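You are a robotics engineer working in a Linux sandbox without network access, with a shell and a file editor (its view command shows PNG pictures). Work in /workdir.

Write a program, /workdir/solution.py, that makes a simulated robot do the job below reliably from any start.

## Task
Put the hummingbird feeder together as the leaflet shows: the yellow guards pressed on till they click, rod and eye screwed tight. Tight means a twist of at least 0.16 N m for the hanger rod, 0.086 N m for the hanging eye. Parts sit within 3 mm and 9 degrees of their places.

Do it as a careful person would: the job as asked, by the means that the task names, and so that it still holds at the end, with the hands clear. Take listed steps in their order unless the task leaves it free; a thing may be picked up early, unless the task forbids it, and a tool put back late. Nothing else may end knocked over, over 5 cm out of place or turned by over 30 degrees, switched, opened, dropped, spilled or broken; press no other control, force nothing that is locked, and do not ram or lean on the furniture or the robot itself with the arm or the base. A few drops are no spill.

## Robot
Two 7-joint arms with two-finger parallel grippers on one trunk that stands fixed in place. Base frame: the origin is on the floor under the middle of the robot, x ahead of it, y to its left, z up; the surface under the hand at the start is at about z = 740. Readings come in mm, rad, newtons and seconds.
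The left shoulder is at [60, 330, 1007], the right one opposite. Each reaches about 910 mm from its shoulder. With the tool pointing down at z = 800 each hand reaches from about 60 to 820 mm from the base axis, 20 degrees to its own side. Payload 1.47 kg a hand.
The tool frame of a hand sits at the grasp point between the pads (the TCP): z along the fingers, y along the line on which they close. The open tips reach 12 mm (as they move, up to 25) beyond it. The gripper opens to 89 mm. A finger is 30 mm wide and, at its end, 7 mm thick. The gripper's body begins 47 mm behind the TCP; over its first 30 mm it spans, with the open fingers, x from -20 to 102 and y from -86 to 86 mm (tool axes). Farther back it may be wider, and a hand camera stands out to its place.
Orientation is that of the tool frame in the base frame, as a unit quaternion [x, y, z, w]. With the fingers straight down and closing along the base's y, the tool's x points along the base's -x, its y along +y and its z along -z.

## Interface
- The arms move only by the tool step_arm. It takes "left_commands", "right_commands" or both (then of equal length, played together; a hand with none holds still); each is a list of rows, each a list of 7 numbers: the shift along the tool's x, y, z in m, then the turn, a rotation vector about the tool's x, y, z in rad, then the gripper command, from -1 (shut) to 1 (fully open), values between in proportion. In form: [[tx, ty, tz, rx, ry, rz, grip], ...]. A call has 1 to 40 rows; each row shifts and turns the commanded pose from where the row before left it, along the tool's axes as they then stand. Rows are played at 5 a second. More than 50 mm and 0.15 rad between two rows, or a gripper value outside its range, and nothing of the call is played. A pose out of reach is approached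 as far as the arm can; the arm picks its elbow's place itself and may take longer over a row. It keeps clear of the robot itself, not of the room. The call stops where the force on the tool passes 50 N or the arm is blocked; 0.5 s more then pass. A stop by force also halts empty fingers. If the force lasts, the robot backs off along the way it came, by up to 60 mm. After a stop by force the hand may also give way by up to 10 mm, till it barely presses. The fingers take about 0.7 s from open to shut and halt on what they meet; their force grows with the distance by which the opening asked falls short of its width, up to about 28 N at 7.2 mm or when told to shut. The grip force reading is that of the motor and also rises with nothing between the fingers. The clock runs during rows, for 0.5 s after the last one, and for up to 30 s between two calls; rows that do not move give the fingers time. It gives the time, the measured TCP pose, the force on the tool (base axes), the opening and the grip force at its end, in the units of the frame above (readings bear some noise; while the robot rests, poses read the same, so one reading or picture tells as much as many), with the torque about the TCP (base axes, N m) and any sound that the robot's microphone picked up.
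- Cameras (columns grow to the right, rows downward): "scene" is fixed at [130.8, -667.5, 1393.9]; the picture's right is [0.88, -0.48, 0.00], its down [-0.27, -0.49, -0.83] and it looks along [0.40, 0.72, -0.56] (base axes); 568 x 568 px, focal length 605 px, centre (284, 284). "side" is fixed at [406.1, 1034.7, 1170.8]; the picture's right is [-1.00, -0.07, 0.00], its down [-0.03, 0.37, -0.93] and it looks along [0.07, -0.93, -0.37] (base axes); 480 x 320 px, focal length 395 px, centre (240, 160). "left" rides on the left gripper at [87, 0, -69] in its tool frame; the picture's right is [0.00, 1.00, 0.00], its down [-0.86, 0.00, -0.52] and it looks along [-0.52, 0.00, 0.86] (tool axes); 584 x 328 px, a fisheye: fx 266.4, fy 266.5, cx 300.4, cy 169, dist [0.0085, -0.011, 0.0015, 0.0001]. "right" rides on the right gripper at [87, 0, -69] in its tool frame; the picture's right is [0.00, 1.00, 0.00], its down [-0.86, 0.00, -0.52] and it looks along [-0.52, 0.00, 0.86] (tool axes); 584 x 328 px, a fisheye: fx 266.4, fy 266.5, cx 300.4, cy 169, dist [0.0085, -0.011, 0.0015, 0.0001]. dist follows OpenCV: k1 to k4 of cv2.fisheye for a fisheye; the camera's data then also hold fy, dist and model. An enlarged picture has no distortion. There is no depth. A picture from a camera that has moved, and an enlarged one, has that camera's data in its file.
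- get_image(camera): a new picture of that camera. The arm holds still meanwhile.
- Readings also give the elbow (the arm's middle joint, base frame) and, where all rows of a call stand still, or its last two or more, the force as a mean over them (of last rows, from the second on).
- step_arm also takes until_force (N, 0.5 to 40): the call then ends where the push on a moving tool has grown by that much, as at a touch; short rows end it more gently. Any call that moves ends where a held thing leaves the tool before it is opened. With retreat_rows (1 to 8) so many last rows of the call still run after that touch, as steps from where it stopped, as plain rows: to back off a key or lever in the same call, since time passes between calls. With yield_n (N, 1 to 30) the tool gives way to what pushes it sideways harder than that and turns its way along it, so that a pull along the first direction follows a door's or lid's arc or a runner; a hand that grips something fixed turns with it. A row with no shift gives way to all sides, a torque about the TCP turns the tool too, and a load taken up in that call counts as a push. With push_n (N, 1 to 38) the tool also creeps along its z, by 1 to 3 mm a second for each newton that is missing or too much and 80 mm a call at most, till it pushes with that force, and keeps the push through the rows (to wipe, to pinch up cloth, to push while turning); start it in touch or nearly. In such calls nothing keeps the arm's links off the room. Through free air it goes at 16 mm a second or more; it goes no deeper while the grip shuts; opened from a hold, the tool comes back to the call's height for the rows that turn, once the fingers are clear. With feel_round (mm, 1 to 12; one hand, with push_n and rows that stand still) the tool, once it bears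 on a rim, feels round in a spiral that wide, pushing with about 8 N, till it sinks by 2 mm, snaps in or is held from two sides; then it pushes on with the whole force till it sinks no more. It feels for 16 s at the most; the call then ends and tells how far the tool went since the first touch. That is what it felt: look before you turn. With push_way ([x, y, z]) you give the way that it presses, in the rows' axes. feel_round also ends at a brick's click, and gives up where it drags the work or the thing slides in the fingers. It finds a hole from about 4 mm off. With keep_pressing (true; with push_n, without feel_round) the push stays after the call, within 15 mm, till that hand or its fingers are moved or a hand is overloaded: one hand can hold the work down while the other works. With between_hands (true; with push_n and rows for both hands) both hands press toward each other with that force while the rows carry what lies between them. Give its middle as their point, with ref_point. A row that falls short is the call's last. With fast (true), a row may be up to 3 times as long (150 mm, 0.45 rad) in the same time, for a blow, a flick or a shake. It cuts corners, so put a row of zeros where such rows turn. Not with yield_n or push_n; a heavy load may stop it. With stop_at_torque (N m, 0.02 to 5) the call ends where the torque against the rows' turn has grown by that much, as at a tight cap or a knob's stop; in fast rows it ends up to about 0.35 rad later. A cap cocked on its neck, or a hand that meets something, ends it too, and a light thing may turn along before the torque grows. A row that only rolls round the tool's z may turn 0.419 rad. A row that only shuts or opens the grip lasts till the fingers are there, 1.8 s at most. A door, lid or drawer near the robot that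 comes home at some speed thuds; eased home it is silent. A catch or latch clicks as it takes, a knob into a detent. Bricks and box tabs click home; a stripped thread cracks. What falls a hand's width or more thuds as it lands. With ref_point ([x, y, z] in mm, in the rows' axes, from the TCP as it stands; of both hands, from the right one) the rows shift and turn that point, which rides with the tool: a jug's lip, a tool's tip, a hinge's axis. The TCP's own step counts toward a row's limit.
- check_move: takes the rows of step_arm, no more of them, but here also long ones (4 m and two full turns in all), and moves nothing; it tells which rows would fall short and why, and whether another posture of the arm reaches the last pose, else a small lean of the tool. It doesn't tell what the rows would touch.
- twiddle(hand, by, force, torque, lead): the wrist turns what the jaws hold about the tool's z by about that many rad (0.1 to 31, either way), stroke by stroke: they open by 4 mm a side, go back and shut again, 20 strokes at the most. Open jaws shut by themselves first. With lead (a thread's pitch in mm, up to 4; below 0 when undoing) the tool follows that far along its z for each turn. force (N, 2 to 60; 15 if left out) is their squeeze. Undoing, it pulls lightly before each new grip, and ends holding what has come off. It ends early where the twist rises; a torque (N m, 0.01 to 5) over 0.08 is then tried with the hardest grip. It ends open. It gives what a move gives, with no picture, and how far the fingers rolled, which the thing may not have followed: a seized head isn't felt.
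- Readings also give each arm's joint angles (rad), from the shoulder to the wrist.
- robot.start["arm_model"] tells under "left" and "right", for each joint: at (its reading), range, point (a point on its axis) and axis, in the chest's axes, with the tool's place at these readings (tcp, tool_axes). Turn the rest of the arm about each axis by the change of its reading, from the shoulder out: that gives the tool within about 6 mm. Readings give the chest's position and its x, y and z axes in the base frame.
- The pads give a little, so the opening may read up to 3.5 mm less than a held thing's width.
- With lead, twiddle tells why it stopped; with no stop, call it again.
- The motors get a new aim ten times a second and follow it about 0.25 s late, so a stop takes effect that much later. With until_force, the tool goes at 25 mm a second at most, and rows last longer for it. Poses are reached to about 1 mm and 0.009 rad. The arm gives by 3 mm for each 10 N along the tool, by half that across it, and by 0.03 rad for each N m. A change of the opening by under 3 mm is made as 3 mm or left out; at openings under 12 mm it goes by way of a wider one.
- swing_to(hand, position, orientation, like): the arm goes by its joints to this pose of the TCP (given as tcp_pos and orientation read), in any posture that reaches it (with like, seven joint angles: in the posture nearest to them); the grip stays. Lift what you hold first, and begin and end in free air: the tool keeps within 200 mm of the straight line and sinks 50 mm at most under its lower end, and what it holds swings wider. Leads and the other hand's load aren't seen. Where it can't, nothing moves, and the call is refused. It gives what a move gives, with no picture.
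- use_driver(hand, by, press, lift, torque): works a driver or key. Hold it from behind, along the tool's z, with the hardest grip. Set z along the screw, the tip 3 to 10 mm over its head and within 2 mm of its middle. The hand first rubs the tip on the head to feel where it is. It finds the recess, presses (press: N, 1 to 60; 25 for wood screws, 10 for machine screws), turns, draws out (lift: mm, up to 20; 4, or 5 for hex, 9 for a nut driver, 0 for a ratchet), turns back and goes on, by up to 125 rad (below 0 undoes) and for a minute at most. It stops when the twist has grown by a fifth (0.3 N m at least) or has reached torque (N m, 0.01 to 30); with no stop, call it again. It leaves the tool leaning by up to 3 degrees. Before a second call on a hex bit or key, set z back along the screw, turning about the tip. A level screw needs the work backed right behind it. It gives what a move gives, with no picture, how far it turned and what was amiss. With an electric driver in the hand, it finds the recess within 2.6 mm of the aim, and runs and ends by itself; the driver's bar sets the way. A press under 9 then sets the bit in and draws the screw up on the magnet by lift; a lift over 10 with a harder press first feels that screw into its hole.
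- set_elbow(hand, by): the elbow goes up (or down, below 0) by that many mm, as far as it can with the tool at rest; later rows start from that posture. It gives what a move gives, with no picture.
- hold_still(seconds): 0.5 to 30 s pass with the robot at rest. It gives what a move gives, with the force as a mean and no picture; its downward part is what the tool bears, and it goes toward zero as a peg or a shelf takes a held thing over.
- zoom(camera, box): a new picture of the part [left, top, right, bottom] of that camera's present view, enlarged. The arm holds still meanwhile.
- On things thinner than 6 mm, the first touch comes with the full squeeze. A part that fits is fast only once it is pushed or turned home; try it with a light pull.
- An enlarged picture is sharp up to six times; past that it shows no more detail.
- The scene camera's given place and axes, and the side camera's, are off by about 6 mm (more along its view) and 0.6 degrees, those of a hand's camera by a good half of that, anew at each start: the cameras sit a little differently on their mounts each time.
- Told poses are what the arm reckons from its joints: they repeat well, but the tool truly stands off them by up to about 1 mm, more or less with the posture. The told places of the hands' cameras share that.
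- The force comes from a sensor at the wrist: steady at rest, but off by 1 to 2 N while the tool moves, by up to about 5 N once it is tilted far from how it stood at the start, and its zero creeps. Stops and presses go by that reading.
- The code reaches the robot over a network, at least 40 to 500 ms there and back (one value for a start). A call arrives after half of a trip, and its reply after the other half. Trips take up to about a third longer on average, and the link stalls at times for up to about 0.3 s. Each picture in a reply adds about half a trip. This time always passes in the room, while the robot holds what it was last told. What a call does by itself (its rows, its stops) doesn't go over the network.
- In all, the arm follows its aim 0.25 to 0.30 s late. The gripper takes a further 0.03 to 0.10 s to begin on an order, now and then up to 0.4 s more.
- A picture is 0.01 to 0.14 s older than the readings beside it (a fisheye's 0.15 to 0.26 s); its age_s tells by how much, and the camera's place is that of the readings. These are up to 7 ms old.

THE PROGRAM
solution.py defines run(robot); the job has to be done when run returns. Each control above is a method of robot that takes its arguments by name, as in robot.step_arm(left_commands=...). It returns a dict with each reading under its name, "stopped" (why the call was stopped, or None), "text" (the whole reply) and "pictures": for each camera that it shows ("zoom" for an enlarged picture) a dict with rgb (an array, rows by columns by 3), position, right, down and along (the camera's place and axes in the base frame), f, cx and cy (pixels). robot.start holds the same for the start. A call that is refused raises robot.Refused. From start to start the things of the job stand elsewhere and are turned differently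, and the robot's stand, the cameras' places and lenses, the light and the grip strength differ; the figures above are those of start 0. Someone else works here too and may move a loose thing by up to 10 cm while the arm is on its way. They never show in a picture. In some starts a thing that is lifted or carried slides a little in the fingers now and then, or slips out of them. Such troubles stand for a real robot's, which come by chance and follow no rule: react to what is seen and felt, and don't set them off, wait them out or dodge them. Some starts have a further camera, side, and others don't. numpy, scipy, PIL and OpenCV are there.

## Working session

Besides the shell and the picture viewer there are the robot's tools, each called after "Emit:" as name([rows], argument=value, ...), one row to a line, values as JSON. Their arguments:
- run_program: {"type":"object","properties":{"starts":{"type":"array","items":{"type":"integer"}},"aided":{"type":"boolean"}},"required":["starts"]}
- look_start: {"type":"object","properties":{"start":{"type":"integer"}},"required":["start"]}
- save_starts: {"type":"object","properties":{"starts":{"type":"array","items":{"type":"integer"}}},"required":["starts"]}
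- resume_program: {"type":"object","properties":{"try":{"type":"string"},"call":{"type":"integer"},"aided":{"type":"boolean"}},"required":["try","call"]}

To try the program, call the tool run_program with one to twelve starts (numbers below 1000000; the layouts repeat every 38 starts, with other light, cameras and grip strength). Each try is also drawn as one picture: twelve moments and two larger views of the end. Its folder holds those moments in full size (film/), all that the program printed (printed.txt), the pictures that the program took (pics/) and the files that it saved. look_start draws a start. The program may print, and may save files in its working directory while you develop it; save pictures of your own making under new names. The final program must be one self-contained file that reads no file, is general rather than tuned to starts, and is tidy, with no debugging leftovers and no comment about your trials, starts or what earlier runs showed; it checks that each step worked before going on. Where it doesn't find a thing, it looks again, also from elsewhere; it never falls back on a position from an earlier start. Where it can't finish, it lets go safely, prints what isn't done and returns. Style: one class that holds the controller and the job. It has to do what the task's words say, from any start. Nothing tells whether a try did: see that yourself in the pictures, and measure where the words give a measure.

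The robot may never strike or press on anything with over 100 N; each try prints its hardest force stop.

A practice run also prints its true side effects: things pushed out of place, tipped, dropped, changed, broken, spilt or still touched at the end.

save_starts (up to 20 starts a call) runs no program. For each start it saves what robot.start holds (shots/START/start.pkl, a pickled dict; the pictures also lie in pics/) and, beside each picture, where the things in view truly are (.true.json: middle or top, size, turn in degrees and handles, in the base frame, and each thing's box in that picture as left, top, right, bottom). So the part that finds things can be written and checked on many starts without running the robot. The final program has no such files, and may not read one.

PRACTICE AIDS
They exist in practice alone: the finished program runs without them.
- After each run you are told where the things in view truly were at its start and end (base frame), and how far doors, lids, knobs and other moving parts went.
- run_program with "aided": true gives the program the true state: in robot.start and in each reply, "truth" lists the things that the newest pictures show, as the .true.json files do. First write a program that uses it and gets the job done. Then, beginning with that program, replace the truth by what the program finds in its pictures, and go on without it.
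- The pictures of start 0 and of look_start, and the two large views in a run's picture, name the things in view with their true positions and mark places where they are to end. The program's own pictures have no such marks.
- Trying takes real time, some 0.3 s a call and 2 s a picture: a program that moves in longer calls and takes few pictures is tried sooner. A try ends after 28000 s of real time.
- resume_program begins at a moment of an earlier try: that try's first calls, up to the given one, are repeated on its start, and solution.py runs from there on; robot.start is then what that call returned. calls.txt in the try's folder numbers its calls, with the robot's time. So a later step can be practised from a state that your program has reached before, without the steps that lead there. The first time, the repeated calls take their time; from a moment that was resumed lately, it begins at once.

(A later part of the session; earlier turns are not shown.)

```bash
cd /workdir; sed -n 601,900p src/50_job.py
```

```text
            for extra, end, seat in ends(hand, grip):
                if cost + extra < best.cost:
                    total = cost + extra + self.pose_cost(hand, end, jaw_opening(grip.width), standing)
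                    if total < best.cost:
                        best = Record(cost=total, hand=hand, part=part, grip=grip, end=end, seat=seat)
            if best.end is not None or plans:
                plans.append(best if best.end is not None else plans[-1])
            if len(plans) > 60:
                break
        return plans[-1] if plans else None

    def grips_on(self, part, pitches):
        return grips(part, self.ground(middle(part), 0)[0] if part.seat is None else part.T[2, 3], pitches)

    def mat_grid(self, step):
        ticks = [np.arange(-half, half, step) for half in self.mat.half]
        places = self.mat.middle + np.array(list(itertools.product(*ticks))) @ self.mat.axes.T
        return np.column_stack([places, np.zeros(len(places))])

    def free_spots(self, hand, near, radius, without=None):
        """The best places on the mat, as (cost, place), for a hand to set down a thing of this radius."""
        places, standing = self.mat_grid(30), self.standing(without)
        if self.site is not None:
            standing = np.vstack([standing, [*self.site[:2], 0, 0, 115]])
        gap = (np.linalg.norm(places[:, None, :2] - standing[:, :2], axis=2) - standing[:, 4]).min(axis=1, initial=200)
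        gap = np.minimum(gap, self.inside_mat(places) + 5) - radius
        reach = np.linalg.norm(places[:, :2] - self.shoulder[hand][:2], axis=1)
        costs = (100 / np.clip(gap, 1, 60) + np.linalg.norm(places - near * [1, 1, 0], axis=1) / 300
                 + np.maximum(0, np.abs(reach - 480) - 110) / 30 + np.maximum(0, -SIDE[hand] * places[:, 1]) / 100)
        spots = [(costs[i] + self.jitter(), places[i]) for i in np.argsort(costs)[:8] if gap[i] > 5]
        if not spots:
            raise Setback('there is no free place on the mat')
        return sorted(spots, key=lambda spot: spot[0])

    def plan_shift(self, part, target=None):
        """A plan to set a part down in a handy place (or on target), upright or else nearer to that."""
        model, choices = KINDS[part.kind], self.grips_on(part, PITCHES)
        radius = np.linalg.norm(model.points[:, :2] - model.middle[:2], axis=1).max()
        near = middle(part) if self.feeder is None else self.site
        spots = {hand: [(0, target)] if target is not None else self.free_spots(hand, near, radius + 8, part)
                 for hand in HANDS}
        rolls = range(-135, 136, 90 if part.kind == 'perch' else 45)     # a perch can then be gripped either way

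        def ends(hand, grip):
            for (cost, place), roll in itertools.product(spots[hand], rolls):
                yield cost, frame(place, turn('z', self.facing(hand, place) + roll)) @ grip.landing, None

        for wanted, play in ((0, model.rights), (90, 7), (180, 20)):
            plan = self.plan(part, list(landings(part.kind, choices, wanted, play)), ends)
            if plan or lean(part.T) < wanted + 45:
                return plan
        return None

    def plan_mount(self, part):
        """A plan to take a part straight to one of its open seats."""
        if not part.level or lean(part.T) > 2:
            return None
        taken = [other.seat[:3, 3] for other in self.mounted(part.kind)]
        seats = [seat for seat in SEATS[part.kind][0] if all(apart(seat[:3, 3], place) > 1 for place in taken)]
        step = {'cover': 90, 'flower': 60, 'perch': 360}.get(part.kind, 30)
        seats = [seat @ frame(axes=turn('z', angle)) for seat in seats for angle in range(0, 360, step)]

        def ends(hand, grip):
            for seat in seats:
                end = self.feeder @ seat @ grip.hold
                yield (abs(self.roll(hand, end) - 110) / 40 if part.kind in THREADS else 0), end, seat

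        choices = [grip for grip in self.grips_on(part, [0]) if grip.handle == 0]
        return self.plan(part, choices, ends)

    # ------------------------------------------------------------ handling

    def reach_round(self, plan):
        """Looks at a part from above, and comes down with the open jaws around it."""
        hand, part, grip = plan.hand, plan.part, plan.grip
        model = KINDS[part.kind]
        self.set_jaws(hand, jaw_opening(grip.width))
        self.travel(hand, raised(part.T @ grip.hold, HOVER), rest=3)
        if part.seat is None:
            self.scan(hand)
            if not any(other is part for other in self.parts):
                raise Setback(f'the {part.kind} has been moved')
            movers = [hand_columns(T, self.opening[hand]) for T in (part.T @ grip.hold, plan.end)]
            if plan.seat is None:
                movers.append(columns(part.kind, plan.end @ np.linalg.inv(grip.hold)))
            if clearance(np.vstack(movers), self.standing(part)) < 0:
                raise Setback(f'something is in the way of the {part.kind}')
        if part.seat is None or part.kind != 'rod':
            view = self.zoom(hand, middle(part), min(model.size + 16, 75))
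            part.T = self.locate(view, part, 10)
            if part.seat is None:
                self.check_side(view, part)
                self.forget(part)
        else:
            self.locate_feeder(hand, carry(part.T, UP * 10), 60, swing=0)
        pose = part.T @ grip.hold
        tips = self.bulk(hand, pose)[:, 2].min()
        depth = np.clip(carry(part.T, model.points)[:, 2].max() - tips + 6, 10, 40)
        self.move(hand, raised(pose, max(depth, HOVER - 15)), raised(pose, depth), pace=25.0)
        if self.lower(hand, depth, 5.0, force=5.0):
            if self.pose(hand)[2, 3] > pose[2, 3] + (2 if part.level else 6):
                raise Setback(f'the fingers met something on the way to the {part.kind}')
            self.rise(hand, 1.0)

    def close_on(self, hand, part, width):
        self.set_jaws(hand, 0.0)
        if not -3.5 < self.width(hand) - width < 3 or self.width(hand) < 1:
            raise Setback(f'the fingers did not close on the {part.kind}')

    def pick(self, plan):
        hand, part = plan.hand, plan.part
        self.tried.append(part.T @ plan.grip.hold)
        self.take_over(hand)
        self.reach_round(plan)
        self.close_on(hand, part, plan.grip.width)
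        hold = np.linalg.inv(part.T) @ self.pose(hand)
        hold[:3, 3] += hold[:3, 1] * -(hold[:3, 1] @ (hold[:3, 3] - plan.grip.hold[:3, 3]))
        self.held[hand] = Record(kind=part.kind, hold=hold, pinch=plan.grip.pinch, width=plan.grip.width, origin=part.T)
        if plan.seat is not None:
            self.locate_load(hand, lifted=False)
        self.rise(hand, 20, pace=10.0)

    def release(self, hand, width):
        self.held[hand] = None
        self.set_jaws(hand, jaw_opening(width))

    def set_down(self, hand, pose, play=np.inf):
        """Sets the held part down with the tool in this pose, or up to play above it, and looks how it rests."""
        kind = self.held[hand].kind
        self.travel(hand, raised(pose, 15))
        self.lower(hand, 27, 4.0)
        if self.pose(hand)[2, 3] > pose[2, 3] + play:
            raise Setback(f'something lies where the {kind} is to go')
        place, axis = carry(self.carried(hand), KINDS[kind].middle), self.carried(hand)[:3, 2]
        self.release(hand, self.held[hand].width)
        self.rise(hand, HOVER + KINDS[kind].size, rest=3)
        part = self.examine(hand, [kind], np.array([*place[:2], min(place[2], 10) if kind != 'basin' else RIM]))
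        if part is None:
            raise Setback(f'the {kind} is not where it was set down')
        if part.T[:3, 2] @ axis < -0.9:     # top and underside can look much alike
            part.T = turned_over(part)
        return part

    def shift(self, part, target=None):
        plan = self.plan_shift(part, target)
        if plan is None:
            self.make_room(part)
            return part
        self.pick(plan)
        return self.set_down(plan.hand, plan.end, 3 if part.kind == 'basin' else np.inf)

    def make_room(self, part):
        """Takes away the nearest neighbour of a part that can't be got at."""
        self.tried = []
        for other in sorted(self.loose(), key=lambda other: apart(middle(other), middle(part)))[1:4]:
            if other.kind not in ('basin', 'cover') and apart(middle(other), middle(part)) < 150:
                plan = self.plan_shift(other)
                if plan:
                    self.pick(plan)
                    self.set_down(plan.hand, plan.end)
                    return
        raise Setback(f'the {part.kind} cannot be reached')

    def find(self, kind):
        if not self.loose(kind):
            self.survey()
        if not self.loose(kind):
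            if kind in ('rod', 'moat', 'eye'):      # it may have stayed on the feeder, which is checked next
                self.note_mounted(kind, SEATS[kind][0][0])
            raise Setback(f'no loose {kind} is to be seen')
        return min(self.loose(kind), key=lambda part: -middle(part)[1] * (1 if kind == 'guard' else -1)
                   + 200 * self.jitter())

    def put_on(self, hand, seat):
        """Lowers the held part over its peg, as far as it goes by itself."""
        def sunk():
            return goal[2, 3] + entry - self.pose(hand)[2, 3]

        kind = self.held[hand].kind
        entry = SEATS[kind][1] - seat[2, 3]
        depth = 4.0 if kind in THREADS else entry - (1.5 if kind == 'guard' else 0)
        radius = max(KINDS[kind].beads[0, 4], PAD_HALF)
        for attempt in range(4):
            goal = self.feeder @ seat @ self.held[hand].hold
            outward = goal[:3, 1] * np.sign(goal[1, 1] * SIDE[hand])
            aside = -radius * goal[:3, 0] if radius < 40 else (radius + 40) * outward
            self.travel(hand, self.lifted(hand, shifted(raised(goal, entry + 14), aside)), rest=3)
            self.locate_load(hand, lifted=True)
            self.locate_feeder(hand, carry(self.feeder @ seat, UP * (entry - 8)), 50,
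                               swing=0 if kind in ('rod', 'moat', 'eye') else 12, doubt=5 if kind == 'cover' else 0)
            goal = self.feeder @ seat @ self.held[hand].hold
            self.move(hand, raised(goal, max(entry + 8, self.aim[hand][2, 3] - goal[2, 3])), pace=25.0)
            self.settle(hand, raised(goal, entry + 5))
            self.lower(hand, depth + 7, 2.0)
            if sunk() < depth - 2:
                self.lower(hand, depth + 2 - sunk(), 2.0, force=8.0)
            if sunk() < depth - 2 and attempt:
                self.follow(hand, [self.aim[hand]] * 3, push_n=8, feel_round=4)
            if sunk() >= depth - 2:
                return
            self.rise(hand, max(sunk(), 0) + 10, pace=8.0)
        raise Setback(f'the {kind} does not go over its peg')

    def bring(self, kind):
        """Takes a loose part of this kind to its seat, and gives it with the hand that still holds it."""
        part = self.find(kind)
        for _ in range(5):
            plan = self.plan_mount(part)
            if plan:
                if kind == 'cover':     # once in the hand, it hides most of the basin
                    self.take_over(plan.hand)
                    self.travel(plan.hand, raised(plan.end, HOVER), rest=3)
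                    self.locate_feeder(plan.hand, carry(self.feeder, UP * RIM), 100, span=12)
                self.pick(plan)
                self.put_on(plan.hand, plan.seat)
                self.held[plan.hand] = None
                return plan.hand, self.note_mounted(kind, plan.seat), plan.grip
            part = self.shift(part)
        raise Setback(f'the {kind} cannot be taken to its seat')

    def check_seat(self, hand, part):
        """Looks whether a part sits where it belongs; one that doesn't counts as loose again."""
        self.locate_feeder(hand, carry(part.T, UP * 5), 60, swing=0 if part.kind == 'moat' else 12)
        if part.kind == 'cover':
            return
        T = self.locate(self.zoom(hand, middle(part), KINDS[part.kind].size + 16), part, 8)
        if apart(T[:3, 3], part.T[:3, 3]) > 2.2:
            self.forget(part)
            raise Setback(f'the {part.kind} does not sit in its place')
        if part.kind in ('flower', 'perch') and askew(T, part.T):
            self.straighten(part)

    def straighten(self, part):
        """Looks at a part that can turn on its peg, and turns it back where it has crept round."""
        plan = self.plan(part, [grip for grip in self.grips_on(part, [0]) if grip.handle == 0],
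                         lambda _, grip: [(0, part.T @ grip.hold, None)])
        if plan is None:
            return
        hand, grip = plan.hand, plan.grip
        self.take_over(hand)
        self.set_jaws(hand, jaw_opening(grip.width))
        for _ in range(3):
            self.travel(hand, raised(part.T @ grip.hold, HOVER), rest=3)
            self.locate_feeder(hand, carry(part.T, [-25, 0, 5]), 70)
            if not askew(self.locate(self.zoom(hand, middle(part), 45), part, 5), part.T):
                return
            self.reach_round(plan)
            self.close_on(hand, part, grip.width)
            self.move(hand, self.feeder @ part.seat @ grip.hold)
            self.release(hand, grip.width)
            self.set_feeder(self.feeder)
        self.rise(hand, HOVER)

    # ------------------------------------------------------------ the steps

    def place_basin(self):
        """Clears a site that both hands reach, and sets the basin on it."""
        def crowding(places, part):
            room = {'cover': 92, 'flower': 104, 'guard': 104, 'eye': 140}.get(part.kind, 124)
            standing = columns(part.kind, part.T)
            return (np.linalg.norm(places[:, None, :2] - standing[:, :2], axis=2) - standing[:, 4]).min(axis=1) < room

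        basin = self.find('basin')
        places = np.vstack([basin.T[:3, 3] * [1, 1, 0], self.mat_grid(10)])
        reach = np.max([np.linalg.norm(places[:, :2] - self.shoulder[hand][:2], axis=1) for hand in HANDS], axis=0)
        distance = np.linalg.norm(places - places[0], axis=1)
        costs = (distance / 300 + (distance > 0) + np.abs(places[:, 1]) / 150 + np.maximum(0, reach - 590) / 30
                 + sum(crowding(places, part) * (4 if part.kind == 'cover' else 1.5)
                       for part in self.loose() if part is not basin))
        fit = (reach < 615) & (self.inside_mat(places) > 75) & (np.abs(places[:, 1]) < 110) & (places[:, 0] > 420)
        self.site = places[np.where(fit, costs, costs + 1000 + reach).argmin()]
        for _ in range(8):
            blockers = [part for part in self.loose() if part.kind != 'basin' and crowding(self.site[None], part)[0]]
            if blockers:
                self.shift(blockers[0])
            elif apart(self.find('basin').T[:3, 3], self.site) > 8:
                self.shift(self.find('basin'), self.site)
            else:
                basin = self.find('basin')
                basin.seat = np.eye(4)
                self.set_feeder(frame(basin.T[:3, 3] * [1, 1, 0], turn('z', 45)))
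                return
        raise Setback('the basin is not on its site')

    def add(self, kind, count):
        """Sees to it that so many parts of this kind sit on the feeder."""
        if self.feeder is None:
            self.place_basin()
        for part in self.mounted(kind):
            if not part.fast:       # a setback came between
                hand, place = self.nearer_hand(), carry(part.T, UP * (HOVER + 30))
                self.take_over(hand)
                self.set_jaws(hand, FULLY_OPEN)
                self.travel(hand, self.lifted(hand, frame(place, tool_axes(self.facing(hand, place)))), rest=3)
                self.secure(hand, part)
        while len(self.mounted(kind)) < count:
            self.heard = ''
            hand, part, grip = self.bring(kind)
            self.release(hand, grip.width)
            self.rise(hand, HOVER, rest=3)
```

```bash
cd /workdir; sed -n 901,1200p src/50_job.py
```

```text
            self.secure(hand, part)

    def secure(self, hand, part):
        """Checks a part that has been put on, from the hand above it, and presses a guard home."""
        self.check_seat(hand, part)
        if part.kind == 'guard' and 'snap' not in self.heard:
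            self.click(part)
        part.fast = True

    def reach_for(self, hands, poses, opening, standing):
        """The hand and the pose, of those given, that are the least awkward."""
        cost, hand, pose = min(((self.pose_cost(hand, T, opening, standing) + self.jitter(), hand, T)
                                for hand in hands for T in poses), key=lambda choice: choice[0])
        if cost == np.inf:
            raise Setback('there is no room for the hand')
        return hand, pose

    def press(self, hand, force, until=None):
        """Builds up a downward push in small steps, giving way sideways, until a sound is heard."""
        self.follow(hand, [self.aim[hand]] * 2)
        zero, self.heard = self.force(hand), ''
        for _ in range(16):
            push = self.force(hand) - zero
            if push[2] > force - 1.5 or (until and until in self.heard):
                return
            step = np.array([*np.clip(0.2 * push[:2], -1, 1), -np.clip((force - push[2]) / 2, 1, 3)])
            self.follow(hand, [shifted(self.aim[hand], step / 2)] + [shifted(self.aim[hand], step)] * 3)

    def click(self, guard):
        """Presses a guard home with the shut fingertips."""
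        top = carry(guard.T, UP * (GUARD_TOP + 1.5 + tip_reach(0)))
        hand, pose = self.reach_for(HANDS, [frame(top, tool_axes(yaw)) for yaw in range(0, 360, 15)], 0,
                                    self.standing(guard))
        self.take_over(hand)
        self.set_jaws(hand, 0.0)
        self.travel(hand, raised(pose, 14))
        self.move(hand, raised(pose, 3), pace=8.0)
        self.press(hand, 39, until='snap')
        self.move(hand, raised(pose, 3), raised(pose, 30), pace=12.0)
        if 'snap' not in self.heard:
            raise Setback('a guard did not click')

    def wind(self, hand, part, sweep, rate, centre):
        """Presses on the gripped part and turns it clockwise about centre, by rate degrees in each row.
        Tells whether the twist rose on the way."""
        start, lead = raised(self.aim[hand], -3.5), THREADS[part.kind].lead
        self.follow(hand, [raised(start, 1.5), start])
        angles = np.linspace(0, sweep, max(1, int(np.ceil(sweep / rate))) + 1)[1:]
        rose = self.follow(hand, [raised(swung(start, centre, -angle), -lead * angle / 360) for angle in angles],
                           stop_at_torque=SEATED_TWIST)
        self.note_turn(hand, part)
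        if not rose:
            self.follow(hand, [raised(self.aim[hand], 3.0)])
        return rose

    def note_turn(self, hand, part):
        """Notes that a screwed part is turned as the hand that grips it."""
        part.T = frame(part.T[:3, 3], turn('z', tool_yaw(self.pose(hand))))
        part.seat = np.linalg.inv(self.feeder) @ part.T

    def grip_from_above(self, hand, part):
        """Grips a part on its thread, with the tool along its axis and as much turn to go as may be."""
        thread, facing = THREADS[part.kind], self.facing(hand, part.T[:3, 3])
        self.set_jaws(hand, 54.0)
        for extra in (0, 60, 120):      # the eye's ring may have turned unseen
            ring = (STROKE_START + facing - bearing(part.T[:, 0]) - extra) % 180
            roll = STROKE_START - (ring if part.kind == 'eye' else 0)
            pose = frame(carry(part.T, UP * (thread.tips + tip_reach(thread.width))), tool_axes(facing + roll))
            if apart(self.aim[hand][:3, 3], pose[:3, 3]) > 10:
                self.travel(hand, raised(pose, HOVER))
            start, back = self.aim[hand], roll - self.roll(hand, self.aim[hand])
            self.follow(hand, [rolled(start, angle) for angle in np.linspace(0, back, 2 + int(abs(back) / 23))[1:]])
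            self.move(hand, pose, pace=15.0, rest=3)
            if part.kind == 'rod':
                self.locate_feeder(hand, carry(part.T, UP * 20), 60, span=14, swing=44)
            else:
                self.locate_feeder(hand, carry(part.T, UP * -10), 60, span=9, swing=0)
            self.settle(hand, frame([*part.T[:2, 3], pose[2, 3]], pose[:3, :3]))
            self.tare(hand, part)
            self.set_jaws(hand, 0.0)
            if max(1, thread.width - 3.5) < self.width(hand) < thread.width + 3:
                return
            self.set_jaws(hand, 54.0)
        self.forget(part)
        raise Setback(f'the {part.kind} is not on its thread')

    def screw_down(self, hand, part):
        """Turns a part down its thread, stroke by stroke, until the twist rises twice running."""
        def to_go():
            return self.roll(hand, self.aim[hand]) - STROKE_END

        for _ in range(STROKES):
            self.grip_from_above(hand, part)
            while to_go() > 0 and self.wind(hand, part, to_go(), 12, self.aim[hand][:3, 3]):
                if self.wind(hand, part, 20, 4, self.aim[hand][:3, 3]):
                    part.down = True
                    self.set_jaws(hand, 38.0)
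                    return
        raise Setback(f'the {part.kind} does not come to its seat')

    def tare(self, hand, part):
        """Notes what the sensor of a free hand reads."""
        self.idle = Record(force=self.force(hand), twist=0.0)
        self.idle.twist = self.twist_felt(hand, part)

    def twist_felt(self, hand, part):
        """The twist on the hand about a part's axis. The sensor's false force acts at the sensor itself."""
        tool, sensor = (carry(self.pose(hand), [np.zeros(3), SENSOR]) - part.T[:3, 3]) / 1000
        moment = self.last[f'{hand}_moment'] + np.cross(tool, self.force(hand)) - np.cross(sensor, self.idle.force)
        return moment[2] - self.idle.twist

    def twist_tight(self, hand, part):
        """Turns the gripped part on in small steps until it is well tight, and lets go of it. Tells
        whether another grip is worth while."""
        thread, twists, turned = THREADS[part.kind], [0.0, 0.0], 0.0
        while min(twists[-2:]) < thread.aim and twists[-1] < 1.15 * thread.aim and turned < LAST_TURN:
            step = np.clip(30 * (thread.aim - twists[-1]), 1.0, 5.0)
            self.follow(hand, [swung(self.aim[hand], part.T[:3, 3], -step)] * 3)
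            twists.append(self.twist_felt(hand, part))
            turned += step
        self.note_turn(hand, part)
        self.follow(hand, [raised(self.aim[hand], self.pose(hand)[2, 3] - self.aim[hand][2, 3])])
        self.set_jaws(hand, 38.0)
        self.follow(hand, [self.aim[hand]] * 2)
        twist = np.mean(sorted(twists)[-2:]) - max(0.0, self.twist_felt(hand, part))
        part.fast = part.fast or twist > 1.3 * thread.tight
        return SEATED_TWIST < twist < 0.85 * thread.aim

    def holding_poses(self, hand):
        """Poses in which a hand presses on the cover between two flowers, leaning out to its own side."""
        for way, skew in itertools.product(bearing(self.feeder[:, 0]) + np.arange(45, 360, 90), (0, -20, 20)):
            if abs(wrap(way + skew - 90 * SIDE[hand])) < 60:
                corner = self.feeder[:3, 3] + 54 * heading(way) + UP * (COVER_TOP + 2)
                axes = tool_axes(way + skew, -30)
                yield abs(skew) / 20, frame(corner - axes @ [PAD_HALF, 0, tip_reach(0)], axes)

    def plan_tightening(self, rod):
        """A plan for one hand to grip the rod's nut from aside; rest is where the other holds the feeder."""
        def ends(_, grip):
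            return [(0, swung(rod.T @ grip.hold, rod.T[:3, 3], -LAST_TURN), None)]

        plans, choices = [], [grip for grip in self.grips_on(rod, [-30])      # the wrist has to pass the rod's top
                              if grip.handle == 1 and np.hypot(*grip.hold[:2, 3]) > 12]
        for hand in HANDS:
            handy = [grip for grip in choices
                     if abs(wrap(tool_yaw(rod.T @ grip.hold) - 90 * SIDE[hand] - LAST_TURN / 2)) < 50]
            for extra, rest in self.holding_poses(OTHER[hand]):
                extra += self.pose_cost(OTHER[hand], rest, 0, self.standing())
                plan = extra < np.inf and self.plan(rod, handy, ends, [hand],
                                                    np.vstack([self.standing(rod), hand_columns(rest, 0)]))
                if plan:
                    plans.append(Record(**{**vars(plan), 'cost': plan.cost + extra, 'rest': rest}))
        if not plans:
            raise Setback('there is no room to tighten the rod')
        return min(plans, key=lambda plan: plan.cost)

    def tighten_rod(self, hand, rod):
        """Twists the rod tight by its nut, while the other hand keeps the feeder from turning."""
        self.rise(hand, HOVER)
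        self.look_at_feeder(hand, 20)
        plan = self.plan_tightening(rod)
        hand, holder = plan.hand, OTHER[plan.hand]
        self.take_over(hand)
        self.reach_round(plan)
        start = self.aim[hand]
        self.set_jaws(holder, 0.0)
        self.travel(holder, raised(plan.rest, HOVER))
        self.move(holder, raised(plan.rest, 2), pace=15.0)
        self.press(holder, 24)
        for _ in range(3):
            self.move(hand, start, rest=2)
            self.tare(hand, rod)
            self.close_on(hand, rod, plan.grip.width)
            if not self.twist_tight(hand, rod):
                break
        self.move(holder, raised(plan.rest, 3), raised(plan.rest, HOVER), pace=15.0)
        self.park(holder)
        self.rise(hand, HOVER + 40)

    def tighten_eye(self, hand, eye):
        """Twists the eye tight by its ring, pressing so that the feeder doesn't turn along."""
        for force in (18, 22, 22):
            self.grip_from_above(hand, eye)
            self.press(hand, force)
            if not self.twist_tight(hand, eye):
                break
        self.rise(hand, HOVER)

    def screw_on(self, kind):
        if self.mounted(kind):
            hand, part = self.nearer_hand(), self.mounted(kind)[0]
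            self.take_over(hand)
        else:
            hand, part, _ = self.bring(kind)
            self.wind(hand, part, self.roll(hand, self.aim[hand]) - STROKE_END, 8, part.T[:3, 3])
        self.screw_down(hand, part)
        (self.tighten_rod if kind == 'rod' else self.tighten_eye)(hand, part)
        if not part.fast:
            raise Setback(f'the {kind} did not get tight')

    def nearer_hand(self):
        return 'left' if self.feeder[1, 3] + 40 * (self.jitter() - self.jitter()) > 0 else 'right'

    def inspect(self):
        """Looks at every part on the feeder once more, and turns back a perch that has crept round."""
        self.look_at_feeder(self.nearer_hand(), 20)
        for perch in self.mounted('perch'):
            self.straighten(perch)

    # ------------------------------------------------------------ the whole

    def let_go(self):
        """Frees both hands: what they hold is put back where it was taken from."""
        for hand in HANDS:
            if not self.held[hand]:
                self.set_jaws(hand, min(FULLY_OPEN, self.width(hand) + 12) if self.width(hand) > 1 else 0.0)
            if self.mat is not None and self.aim[hand][2, 3] < 245:
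                with contextlib.suppress(OutOfReach):
                    self.follow(hand, self.between(hand, self.aim[hand], raised(self.aim[hand], 40), 10.0))
        for hand in HANDS:
            if self.held[hand]:
                self.set_down(hand, self.held[hand].origin @ self.held[hand].hold)

    def recover(self):
        self.let_go()
        if self.mounted('cover'):
            self.look_at_feeder(self.nearer_hand(), 110)
        else:       # the bare basin is looked for like any loose part
            self.parts, self.feeder = self.loose(), None
        if self.mat is not None:
            self.survey()

    def persist(self, step, *details):
        """Does a step, and after a setback puts things in order and tries again."""
        self.tried = []
        for self.setbacks in range(ATTEMPTS):
            try:
                if self.setbacks:
                    self.recover()
                return step(*details)
            except self.troubles as setback:
                print(f'Setback: {setback}.')
        raise Setback('too many setbacks')

    def steps(self):
        yield 'looking round', self.look_round
        for hand in HANDS:
            yield f'feeling for the mat with the {hand} hand', self.touch_mat, hand
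            yield f'checking the {hand} camera', self.calibrate, hand
        yield 'looking round again', self.look_round
        yield 'the basin', self.place_basin
        for kind in ('cover', 'flower', 'guard', 'perch', 'rod', 'moat', 'eye'):
            for count in range(1, KINDS[kind].count + 1):
                name = f'{kind} {count}' if KINDS[kind].count > 1 else f'the {kind}'
                yield (name, self.screw_on, kind) if kind in THREADS else (name, self.add, kind, count)
        yield 'the last check', self.inspect

    def run(self):
        to_do = list(self.steps())
        try:
            for hand in HANDS:
                self.unwind(hand)
            while to_do:
                self.persist(*to_do[0][1:])
                to_do.pop(0)
        except self.troubles:
            print('Not done: ' + ', '.join(step[0] for step in to_do) + '.')
        else:
            print('The feeder is put together.')
        for step, *details in [(self.let_go,)] + [(self.park, hand) for hand in HANDS]:
            try:
                step(*details)
            except self.troubles as setback:
                print(f'Setback while clearing the hands: {setback}.')


def run(robot):
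    FeederJob(robot).run()
```

```bash
cd /workdir; cat src/15_parts.py src/30_find.py src/40_hand.py; cat sh.sh; ls tries 2>/dev/null | tail -3; ls
```

```text
# ---------------------------------------------------------------- the parts
# Each part's frame lies in the middle of its underside, z up its hole; a perch's arm runs along x,
# and the eye's ring faces along y. Lengths are in mm.

PORT_RADIUS, POST_RADIUS = 47.0, 78.0       # where the cover's round and square pegs stand
PLATE, HUB_TOP, PORT_TOP, POST_TOP = 4.0, 20.0, 24.0, 18.5
RIM, STUD_TOP = 35.7, 68.0
FLOWER_TOP, GUARD_TOP, MOAT_TOP, COLLAR_TOP, ROD_TOP = 10.0, 14.0, 24.0, 96.0, 129.0
MAT_THICKNESS = 6.0
QUARTERS = [frame(axes=turn('z', 90 * k)) for k in range(4)]

UPRIGHT, LYING, UPSET = np.eye(3), turn('y', 90) @ turn('z', 90), turn('x', 180)


def kind_of_part(count, solids, beads, handles, rests, rights):
    """solids is its look; beads are the cylinders (x, y, bottom, top, radius) that it takes up;
    handles are (width, bottom, top, degrees between grips) of the stretches that can be gripped;
    rests are (attitude, degrees after which its look repeats, step) of the ways that it can lie;
    rights is the lean, in degrees, from which it safely falls back upright."""
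    skins = [skin(solid) for solid in solids]
    points = np.vstack(skins + [np.zeros(3)])
    hulls = [skin(lathe([(r, low), (r, high)], T=frame([x, y, 0]))) for x, y, low, high, r in beads]
    return Record(count=count, solids=solids, skins=skins, points=points, hulls=hulls, colour=solids[0].colour,
                  middle=(points.min(axis=0) + points.max(axis=0)) / 2, beads=np.array(beads, float),
                  size=np.linalg.norm(np.ptp(points, axis=0)) / 2, handles=handles, rests=rests, rights=rights)


KINDS = {
    'basin': kind_of_part(
        1, [lathe([(82, RIM - 1), (82, RIM - 0.7)], 'white', bore=81.9, rims=[]),
            lathe([(3.9, 35), (3.9, STUD_TOP - 1.6), (2.85, STUD_TOP)], 'yellow', rims=[2])],
        [(0, 0, 0, RIM, 82), (0, 0, RIM, STUD_TOP, 7)],
        [(7.8, 40, 66, 15)], [(UPRIGHT, 1, 1)], 8),
    'cover': kind_of_part(
        1, [lathe([(92, 0.6), (92, PLATE - 0.6)], 'red'), lathe([(14, PLATE), (14, HUB_TOP)], 'red', bore=4.5)]
        + [lathe([(3.9, PLATE), (3.9, PORT_TOP - 2), (3.25, PORT_TOP)], 'red', rims=[2],
                 T=T @ frame([PORT_RADIUS, 0, 0])) for T in QUARTERS]
        + [block([POST_RADIUS - 2.75, -2.75, PLATE], [POST_RADIUS + 2.75, 2.75, POST_TOP], 'red', T)
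           for T in QUARTERS],
        [(0, 0, 0, PLATE, 92), (0, 0, PLATE, HUB_TOP, 14)]
        + [(*r * T[:2, 0], PLATE, top, 4) for T in QUARTERS
           for r, top in ((PORT_RADIUS, PORT_TOP), (POST_RADIUS, POST_TOP))],
        [(28, 7, HUB_TOP, 15)], [(UPRIGHT, 90, 5)], 8),
    'flower': kind_of_part(
        4, [lathe([(16.7, 0), (18, 1.3), (18, 7.4), (16.1, 9.4)], 'white', bore=4.45, petals=8)],
        [(0, 0, 0, FLOWER_TOP, 18)],
        [(34, 1.5, 8, 60)],
        [(UPRIGHT, 60, 12), (UPSET, 60, 12)] + [(LYING @ turn('z', roll), 360, 10) for roll in (30, 15, 45, 0)], 30),
    'guard': kind_of_part(
        4, [lathe([(8.47, 0), (8.47, 11.5), (5.95, GUARD_TOP)], 'yellow'),
            lathe([(1.7, 14.1), (1.7, 14.11)], rims=[1]), lathe([(4.2, -0.11), (4.2, -0.1)], rims=[0])],
        [(0, 0, 0, GUARD_TOP, 8.5)],
        [(17, 2.5, 11.5, 15)], [(UPRIGHT, 1, 1), (UPSET, 1, 1), (LYING, 360, 15)], 22),
    'perch': kind_of_part(
        4, [block([-7.15, -7.15, 0], [7.15, 7.15, 14.4], 'black'), block([-3.25, -3.25, 14.5], [3.25, 3.25, 14.51]),
            block([6, -2.7, 0], [30.5, 2.7, 4.2], 'black'),
            lathe([(1, -22), (2.45, -20), (2.45, 20), (1, 22)], 'black', rims=[],
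                  T=frame([31.3, 0, 2.45], turn('x', 90)))],
        [(0, 0, 0, 14.4, 9.5), (13, 0, 0, 5, 4), (22, 0, 0, 5, 4)] + [(31, y, 0, 5, 4) for y in range(-18, 19, 6)],
        [(14.4, 2.5, 14.4, 180), (14.4, 6, 14.4, 90)], [(UPRIGHT, 360, 8)], 18),
    'rod': kind_of_part(
        1, [lathe([(11.8, 0), (11.8, 20), (4.4, 25)], 'red'), lathe([(4.4, 25), (4.4, COLLAR_TOP - 2.5)], 'yellow'),
            lathe([(8.9, COLLAR_TOP - 2.5), (8.9, COLLAR_TOP)], 'yellow'),
            lathe([(2.95, COLLAR_TOP), (2.95, ROD_TOP - 1.2), (2, ROD_TOP)], 'yellow', rims=[2])],
        [(0, 0, 0, 25, 12), (0, 0, 93, COLLAR_TOP, 9)] + [(0, 0, z, z + 13, 5) for z in range(25, 117, 13)],
        [(6, 99, 128, 15), (23.6, 1, 20, 15)], [(UPRIGHT, 1, 1), (LYING, 360, 5)], 3),
    'moat': kind_of_part(
        1, [lathe([(25, 0), (25, MOAT_TOP)], 'red', bore=22.4),
            lathe([(6.55, 0), (6.55, MOAT_TOP)], 'red', bore=3.45, rims=[1]), lathe([(23, 0.1), (23, 2.5)], rims=[])],
        [(0, 0, 0, MOAT_TOP, 25)],
        [(50, 6, MOAT_TOP, 15)], [(UPRIGHT, 1, 1), (UPSET, 1, 1), (LYING, 360, 15)], 30),
    'eye': kind_of_part(
        1, [lathe([(10.6, 0), (10.6, 16), (4.5, 20)], 'black', rims=[0, 1]),
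            lathe([(3.15, -0.11), (3.15, -0.1)], rims=[0]),
            ring(11, 1.7, 'yellow', frame([0, 0, 29.3], turn('x', 90)))],
        [(0, 0, 0, 18, 10.7), (0, 0, 18, 42, 11)],
        [(3.4, 22, 41, 180), (21, 1, 16, 15)], [(LYING, 360, 10), (UPRIGHT, 180, 15)], 19),
}


def resting(kind, axes, place, ground):
    """The frame of a part that rests on the ground with these axes, its middle over place."""
    model = KINDS[kind]
    return frame([*(place[:2] - (axes @ model.middle)[:2]), ground - (model.points @ axes[2]).min()], axes)


def middle(part):
    return carry(part.T, KINDS[part.kind].middle)


def turned_over(part):
    """The frame of a part that takes up the same place with its top and underside changed round."""
    return part.T @ frame(2 * UP * KINDS[part.kind].middle[2], UPSET)


def columns(kind, T):
    """The upright cylinders (x, y, bottom, top, radius) that hold a part with this frame."""
    x, y, low, high, radius = KINDS[kind].beads.T
    centre, half = carry(T, np.stack([x, y, (low + high) / 2], 1)), (high - low) / 2
    cosine, sine = abs(T[2, 2]), np.hypot(T[0, 2], T[1, 2])
    rise = half * cosine + radius * sine
    return np.column_stack([centre[:, :2], centre[:, 2] - rise, centre[:, 2] + rise, np.hypot(radius, half * sine)])
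# ---------------------------------------------------------------- finding parts

def mat_colour(view):
    """The mat's colour straight below the camera, or None where it hardly shows there."""
    r, g, b = view.rgb[sight(view, all_pixels(view))[..., 2] < -0.85].T + 4.0
    teal = (g > 1.15 * r) & (b > 1.05 * r) & (g > 40)
    return np.median(np.stack([r[teal], g[teal], b[teal]]), axis=1) if teal.sum() > 3000 else None


def colour_masks(view, mat):
    """Which pixels have which colour, judged against the mat's so that the light doesn't matter."""
    r, g, b = np.moveaxis(np.log((cv2.GaussianBlur(view.rgb.astype(np.float32), (0, 0), 0.8) + 4) / mat), 2, 0)
    warmth, yellowness = r - g, g - b
    red = warmth > 0.7 + 0.9 * np.maximum(yellowness, 0)
    yellow = (yellowness > 0.35) & (yellowness > 1.9 * (warmth - 0.25)) & (g > -1.6)
    grey = (warmth > 0.2) & (warmth < 0.47) & (yellowness < 0.16)
    black = (grey & (g < -0.45)) | ((g < -0.9) & (warmth > 0.1) & (warmth < 0.5)) | (g < -1.5)
    return {'red': red, 'yellow': yellow, 'white': grey & (g > -0.35), 'black': black & ~red & ~yellow,
            'mat': (warmth < 0.2) & (np.abs(yellowness) < 0.2) & (g > -1.3)}


def paint(view, clouds, grow=0):
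    """The pixels covered by the convex hulls of these clouds of points."""
    mask = np.zeros(view.rgb.shape[:2], np.uint8)
    for points in clouds:
        pixels = np.clip(project(view, points), -4000, 4000)
        cv2.fillConvexPoly(mask, cv2.convexHull(np.round(pixels * 4).astype(np.int32)), 1, shift=2)
    return (cv2.dilate(mask, np.ones((2 * grow + 1,) * 2, np.uint8)) if grow else mask) > 0


def outline(view, kind, T):
    """The pixels that a part covers with its main colour."""
    model = KINDS[kind]
    return paint(view, [carry(T, points) for solid, points in zip(model.solids, model.skins)
                        if solid.colour == model.colour])


def surroundings(view, part, margin):
    """The pixels within margin mm of all that a part takes up."""
    grow = int(np.ceil(margin * view.f / np.linalg.norm(middle(part) - view.T[:3, 3])))
    return paint(view, [carry(part.T, hull) for hull in KINDS[part.kind].hulls], grow)


def overlap(view, masks, kind, T):
    """How well a part's outline and the patch of its colour there agree, from 0 to 1."""
    colour = KINDS[kind].colour
    others = [carry(T, points) for solid, points in zip(KINDS[kind].solids, KINDS[kind].skins)
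              if solid.colour not in (colour, None)]
    open_view = masks['table'] & ~paint(view, others + [skin(screen) for screen in view.screens])
    drawn = outline(view, kind, T) & open_view
    _, labels = cv2.connectedComponents((masks[colour] & open_view).astype(np.uint8))
    patch = np.isin(labels, np.unique(labels[drawn])) & (labels > 0)
    weight = 0.3 if kind == 'flower' else 1.0       # a flower's shaded side doesn't look white
    return (drawn & patch).sum() / max(patch.sum() + weight * (drawn & ~patch).sum(), 1)


def refine(view, solids, frames, span, spread, axes=np.eye(3), normal=UP):
    """The frame, near one of frames, at which a model fits a picture best, and how well it does. It is
    sought within span across normal; spread is how far it may then be off, along and about axes."""
    T = edge_search(view, solids, frames, span, normal=normal)[0][1]
    height, eye = T[2, 3], view.T[:3, 3]
    if view.rough:      # the camera may stand nearer or farther than told
        depths = [shifted(T, unit(T[:3, 3] - eye) * depth) for depth in range(-16, 17, 4)]
        T, spread = edge_search(view, solids, depths, 3)[0][1], (3, 3, 3, *spread[3:])
    step, share = edge_fit([view], lambda x, seen: (solids, nudge(T, x, axes), seen.T), np.zeros(6), spread)
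    T = nudge(T, step, axes)
    if view.rough:
        T = shifted(T, (T[:3, 3] - eye) * (height - T[2, 3]) / (T[2, 3] - eye[2]))
    return T, share


def freedom(T, level=True):
    """How far a resting part's place and turn may be off a first guess, in mm and rad."""
    if not level:
        return (2, 2, 3, 0.15, 0.15, 0.15)
    return (2, 2, 0.05, 1e-5, 1e-5, 0.1) if abs(T[2, 2]) > 0.99 else (2, 2, 0.5, 0.02, 0.02, 0.1)


def kinds_for(colour, area):
    """The kinds of part that a patch of this colour and area (mm²) may belong to."""
    if area > 6000:
        return {'white': ['basin'], 'red': ['cover']}.get(colour, [])
    return {'white': ['flower'], 'red': ['moat', 'rod'], 'yellow': ['guard'], 'black': ['perch', 'eye']}[colour]


def identify(view, masks, kinds, ray, beds, level):
    """The kind, frame and quality of the part that best explains what lies along a ray. beds are the
    (height, tilt) with which it may rest there."""
    best = (None, None, 0.0)
    for kind in kinds:
        model = KINDS[kind]
        body = np.vstack([points for solid, points in zip(model.solids, model.skins) if solid.colour == model.colour])
        body = (body.min(axis=0) + body.max(axis=0)) / 2 if kind != 'basin' else UP * RIM
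        for (rank, (attitude, period, step)), (ground, tilt) in itertools.product(enumerate(model.rests), beds):
            frames = []
            for yaw in range(0, period, step):
                T = resting(kind, tilt @ turn('z', yaw) @ attitude, np.zeros(3), ground)
                centre = carry(T, body)
                T[:3, 3] += view.T[:3, 3] + ray * (centre[2] - view.T[2, 3]) / ray[2] - centre
                frames.append(T)
            T, share = refine(view, model.solids, frames, min(8 + model.size / 2, 45), freedom(frames[0], level))
            quality = share * overlap(view, masks, kind, T) * (0.85 if rank else 1.0)
            if quality > best[2]:
                best = (kind, T, quality)
            if quality > 0.65:
                return best
    return best
# ---------------------------------------------------------------- the hands

HANDS = ('left', 'right')
FULLY_OPEN = 88.8
PAD_HALF, PAD_LENGTH = 15.0, 35.0
TOOL_LENGTH, WRIST_OFFSET, ARM_REACH = 247.0, 76.0, 634.0
SENSOR = np.array([0.0, 0.0, -148.0])       # the force sensor's place in the tool's frame
ROLL_RANGE = 150.0          # degrees that the hand may turn either way from facing away from its shoulder
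EASY_POSTURE = [0.0, 0.2, 0.0, 1.5, 0.0, 1.3, 0.0]      # joint angles with the elbow up


def tool_axes(yaw, pitch=0.0):
    """Fingers down, the camera standing out toward yaw; a pitch above 0 raises the camera."""
    return turn('z', yaw) @ np.diag([1.0, -1.0, -1.0]) @ turn('y', pitch)


def rolled(T, degrees):
    """A tool's pose turned about its own z axis; anticlockwise from above where it points down."""
    return T @ frame(axes=turn('z', -degrees))


def tool_swing(T):
    """The rotation vector that leans a tool off the vertical."""
    axis = np.cross(-UP, T[:3, 2])
    return unit(axis) * np.arctan2(np.linalg.norm(axis), -T[2, 2])


def tool_yaw(T):
    """A tool's yaw once its swing is taken out."""
    return bearing(T[:2, 0] + T[:2, 2] * T[2, 0] / (1 - T[2, 2]))


def tip_reach(opening):
    """How far the fingertips stand beyond the TCP."""
    return np.sqrt(55.0 ** 2 - (opening / 2 - 9) ** 2) - 29.9


def finger_solids(opening):
    half, tip = opening / 2, tip_reach(opening)
    return [block([-16.5, min(side * (half + a), side * (half + b)), -47],
                  [16.5, max(side * (half + a), side * (half + b)), tip - back])
            for side in (-1, 1) for a, b, back in ((-0.5, 10, -1.5), (9, 18, 9), (17, 34, 40))]


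@functools.lru_cache(None)
def hand_balls(opening):
    """Balls (x, y, z, radius) in the tool's frame that outline the gripper, its camera and the wrist."""
    half, tip = opening / 2, tip_reach(opening)
    balls = [(x, side * (half + out), tip - back, 0) for x in np.linspace(-PAD_HALF, PAD_HALF, 7) for side in (-1, 1)
             for out, back in ((0, 0), (4, 0), (7.5, 0), (9, 11), (16, 17), (17, 33), (30, 40), (41, 50))]
    balls += [(x, y, -57, 10) for x in (-10, 10) for y in np.linspace(-half - 32, half + 32, 9)]
    balls += [(x, y, z, 10) for x in (30, 50, 70, 92) for y in (-25, 0, 25) for z in (-57, -85)]
    balls += [(-46, y, z, 13) for y in (-12, 0, 12) for z in (-93, -115)]
    balls += [(0, 0, -115, 44), (0, 0, -155, 56), (0, 0, -190, 55), (0, 0, -240, 68)]
    return np.array(balls, float)


def hand_columns(T, opening):
    balls = hand_balls(round(opening))
    centre, radius = carry(T, balls[:, :3]), balls[:, 3]
    return np.column_stack([centre[:, :2], centre[:, 2] - radius, centre[:, 2] + radius, radius])


def gaps(movers, standing):
    """For each pair of a moving and a standing column: the gap sideways, and that from above."""
    sideways = np.hypot(movers[:, None, 0] - standing[:, 0], movers[:, None, 1] - standing[:, 1])
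    return sideways - movers[:, None, 4] - standing[:, 4], movers[:, None, 2] - standing[:, 3]


def clearance(movers, standing):
    """The least gap between two sets of columns; one from above counts more, as heights are better known."""
    sideways, above = gaps(movers, standing)
    return np.maximum(sideways, 5 * above).min(initial=100.0)


def jaw_opening(width):
    """The opening with which to come at a thing of this width."""
    return min(FULLY_OPEN, max(width + 12, 20))


def grips(part, ground, pitches):
    """Ways to grip a resting part with the jaws closing level, whatever is around it. hold is the
    tool's frame within the part's, and pinch the point of its axis between the pads; the cost grows
    with the pitch and with a grip near a pad's edge."""
    model, axis, back = KINDS[part.kind], part.T[:3, 2], np.linalg.inv(part.T)
    points = carry(part.T, model.points)
    standing = abs(axis[2]) > 0.7
    found = []
    for rank, (width, low, high, step) in enumerate(model.handles):
        line = carry(part.T, UP * np.arange(low, high + 0.1, 0.5)[:, None])
        if standing:
            yaws, tips = bearing(part.T[:, 0]) + np.arange(0, 360, step), line[:, 2].min()
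        elif step <= 60:
            yaws, tips = bearing(axis) + np.array([0, 180]), line[:, 2].min() - 9
        else:
            continue
        tip, tips = tip_reach(width), max(tips, ground + 1.0)
        for pitch, shift in itertools.product(pitches, np.arange(-24, 25, 2)):
            for index, yaw in enumerate(yaws):
                axes = tool_axes(yaw, pitch)
                T = frame(line.mean(axis=0) + shift * heading(yaw) - tip * axes[:, 2], axes)
                T[2, 3] += tips - (T[2, 3] + tip * axes[2, 2] - PAD_HALF * abs(axes[2, 0]))
                if index == 0 or step > 60 or not standing:
                    x, _, z = ((line - T[:3, 3]) @ axes).T
                    held = (np.abs(x) < PAD_HALF) & (z < tip) & (z > tip - PAD_LENGTH)
                    sound = held.sum() >= 7 and fits_between_jaws((points - T[:3, 3]) @ axes, width)
                    cost = sound and (rank + abs(pitch) / 12 + abs(x[held].mean()) / 5 + 20 / held.sum())
                if sound:
                    found.append(Record(hold=back @ T, pinch=carry(back, line[held].mean(axis=0)), handle=rank,
                                        width=width, cost=cost))
    return sorted(found, key=lambda grip: grip.cost)


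def fits_between_jaws(points, width):
    """Whether a part's points (in the tool's frame) keep out of the closing fingers and the palm."""
    x, y, z = np.abs(points[:, 0]), np.abs(points[:, 1]), points[:, 2]
    behind = tip_reach(width) - z
    outer = jaw_opening(width) / 2 + np.interp(behind, [0, 11, 17, 33, 50], [9, 10, 17, 18, 42])
    fingers = (x < PAD_HALF + 1.5) & (behind > -1) & (y > width / 2 + 1.8) & (y < outer)
    palm = (z < -41) & (points[:, 0] > -26) & (points[:, 0] < 106) & (y < 60)
    return not (fingers | palm).any()


def landings(kind, choices, wanted, play):
    """Those grips with which the wrist can tip a part to within play degrees of the wanted lean and
    set it down; landing is the tool's pose for that, with the part over the origin."""
    for grip in choices:
        best = None
        for pitch in range(-30, 67, 3):
            axes = tool_axes(0, pitch) @ grip.hold[:3, :3].T
            off = abs(lean(axes) - wanted)
            if off <= play:
                T = resting(kind, axes, np.zeros(3), 0.0) @ grip.hold
                drop = max(0.0, 1.2 - hand_columns(T, grip.width)[:, 2].min())
                cost = grip.cost + off / 6 + drop + abs(pitch) / 15
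                if drop < 8 and (best is None or cost < best.cost):
                    best = Record(**{**vars(grip), 'cost': cost, 'landing': raised(T, drop)})
        if best:
            yield best
show () 
{ 
    awk -v a=$2 -v b=$3 '{n=$1+0; if(n>0)c=n; if(c>=a&&c<=b)print}' runs/${R:-025}_start$1/log.txt | cut -c1-${4:-200}
}
fmt () 
{ 
    sed 's/^ *//; s/ q[-0-9/]* r[0-9]*//; s/ t[0-9]* n/ n/' | awk '/^twist [-0-9]/{printf "   tw %s", $2; next}{printf "\n%s", $0}' | cut -c1-130
}
__pycache__
base.py
build.py
dbg.py
dev.py
e1.py
e2.py
e3.py
e4.py
e5.py
ed.py
exp.py
lib.py
loadset.pkl
loadset.py
mR.pkl
mR2.pkl
m_left.pkl
m_right.pkl
mk.sh
mock.py
mont.py
opt_crack.py
pics
rel.py
runs
sh.sh
shapefit.py
shots
solution.py
src
src_020
src_022
src_025
src_028
src_029
src_ctx4
src_old
start0
t1.py
t2.py
t3.py
t4.py
t5.py
t6.py
t7.py
t8.py
t9.py
t_basin.py
t_basin2.py
truths.py
v
```

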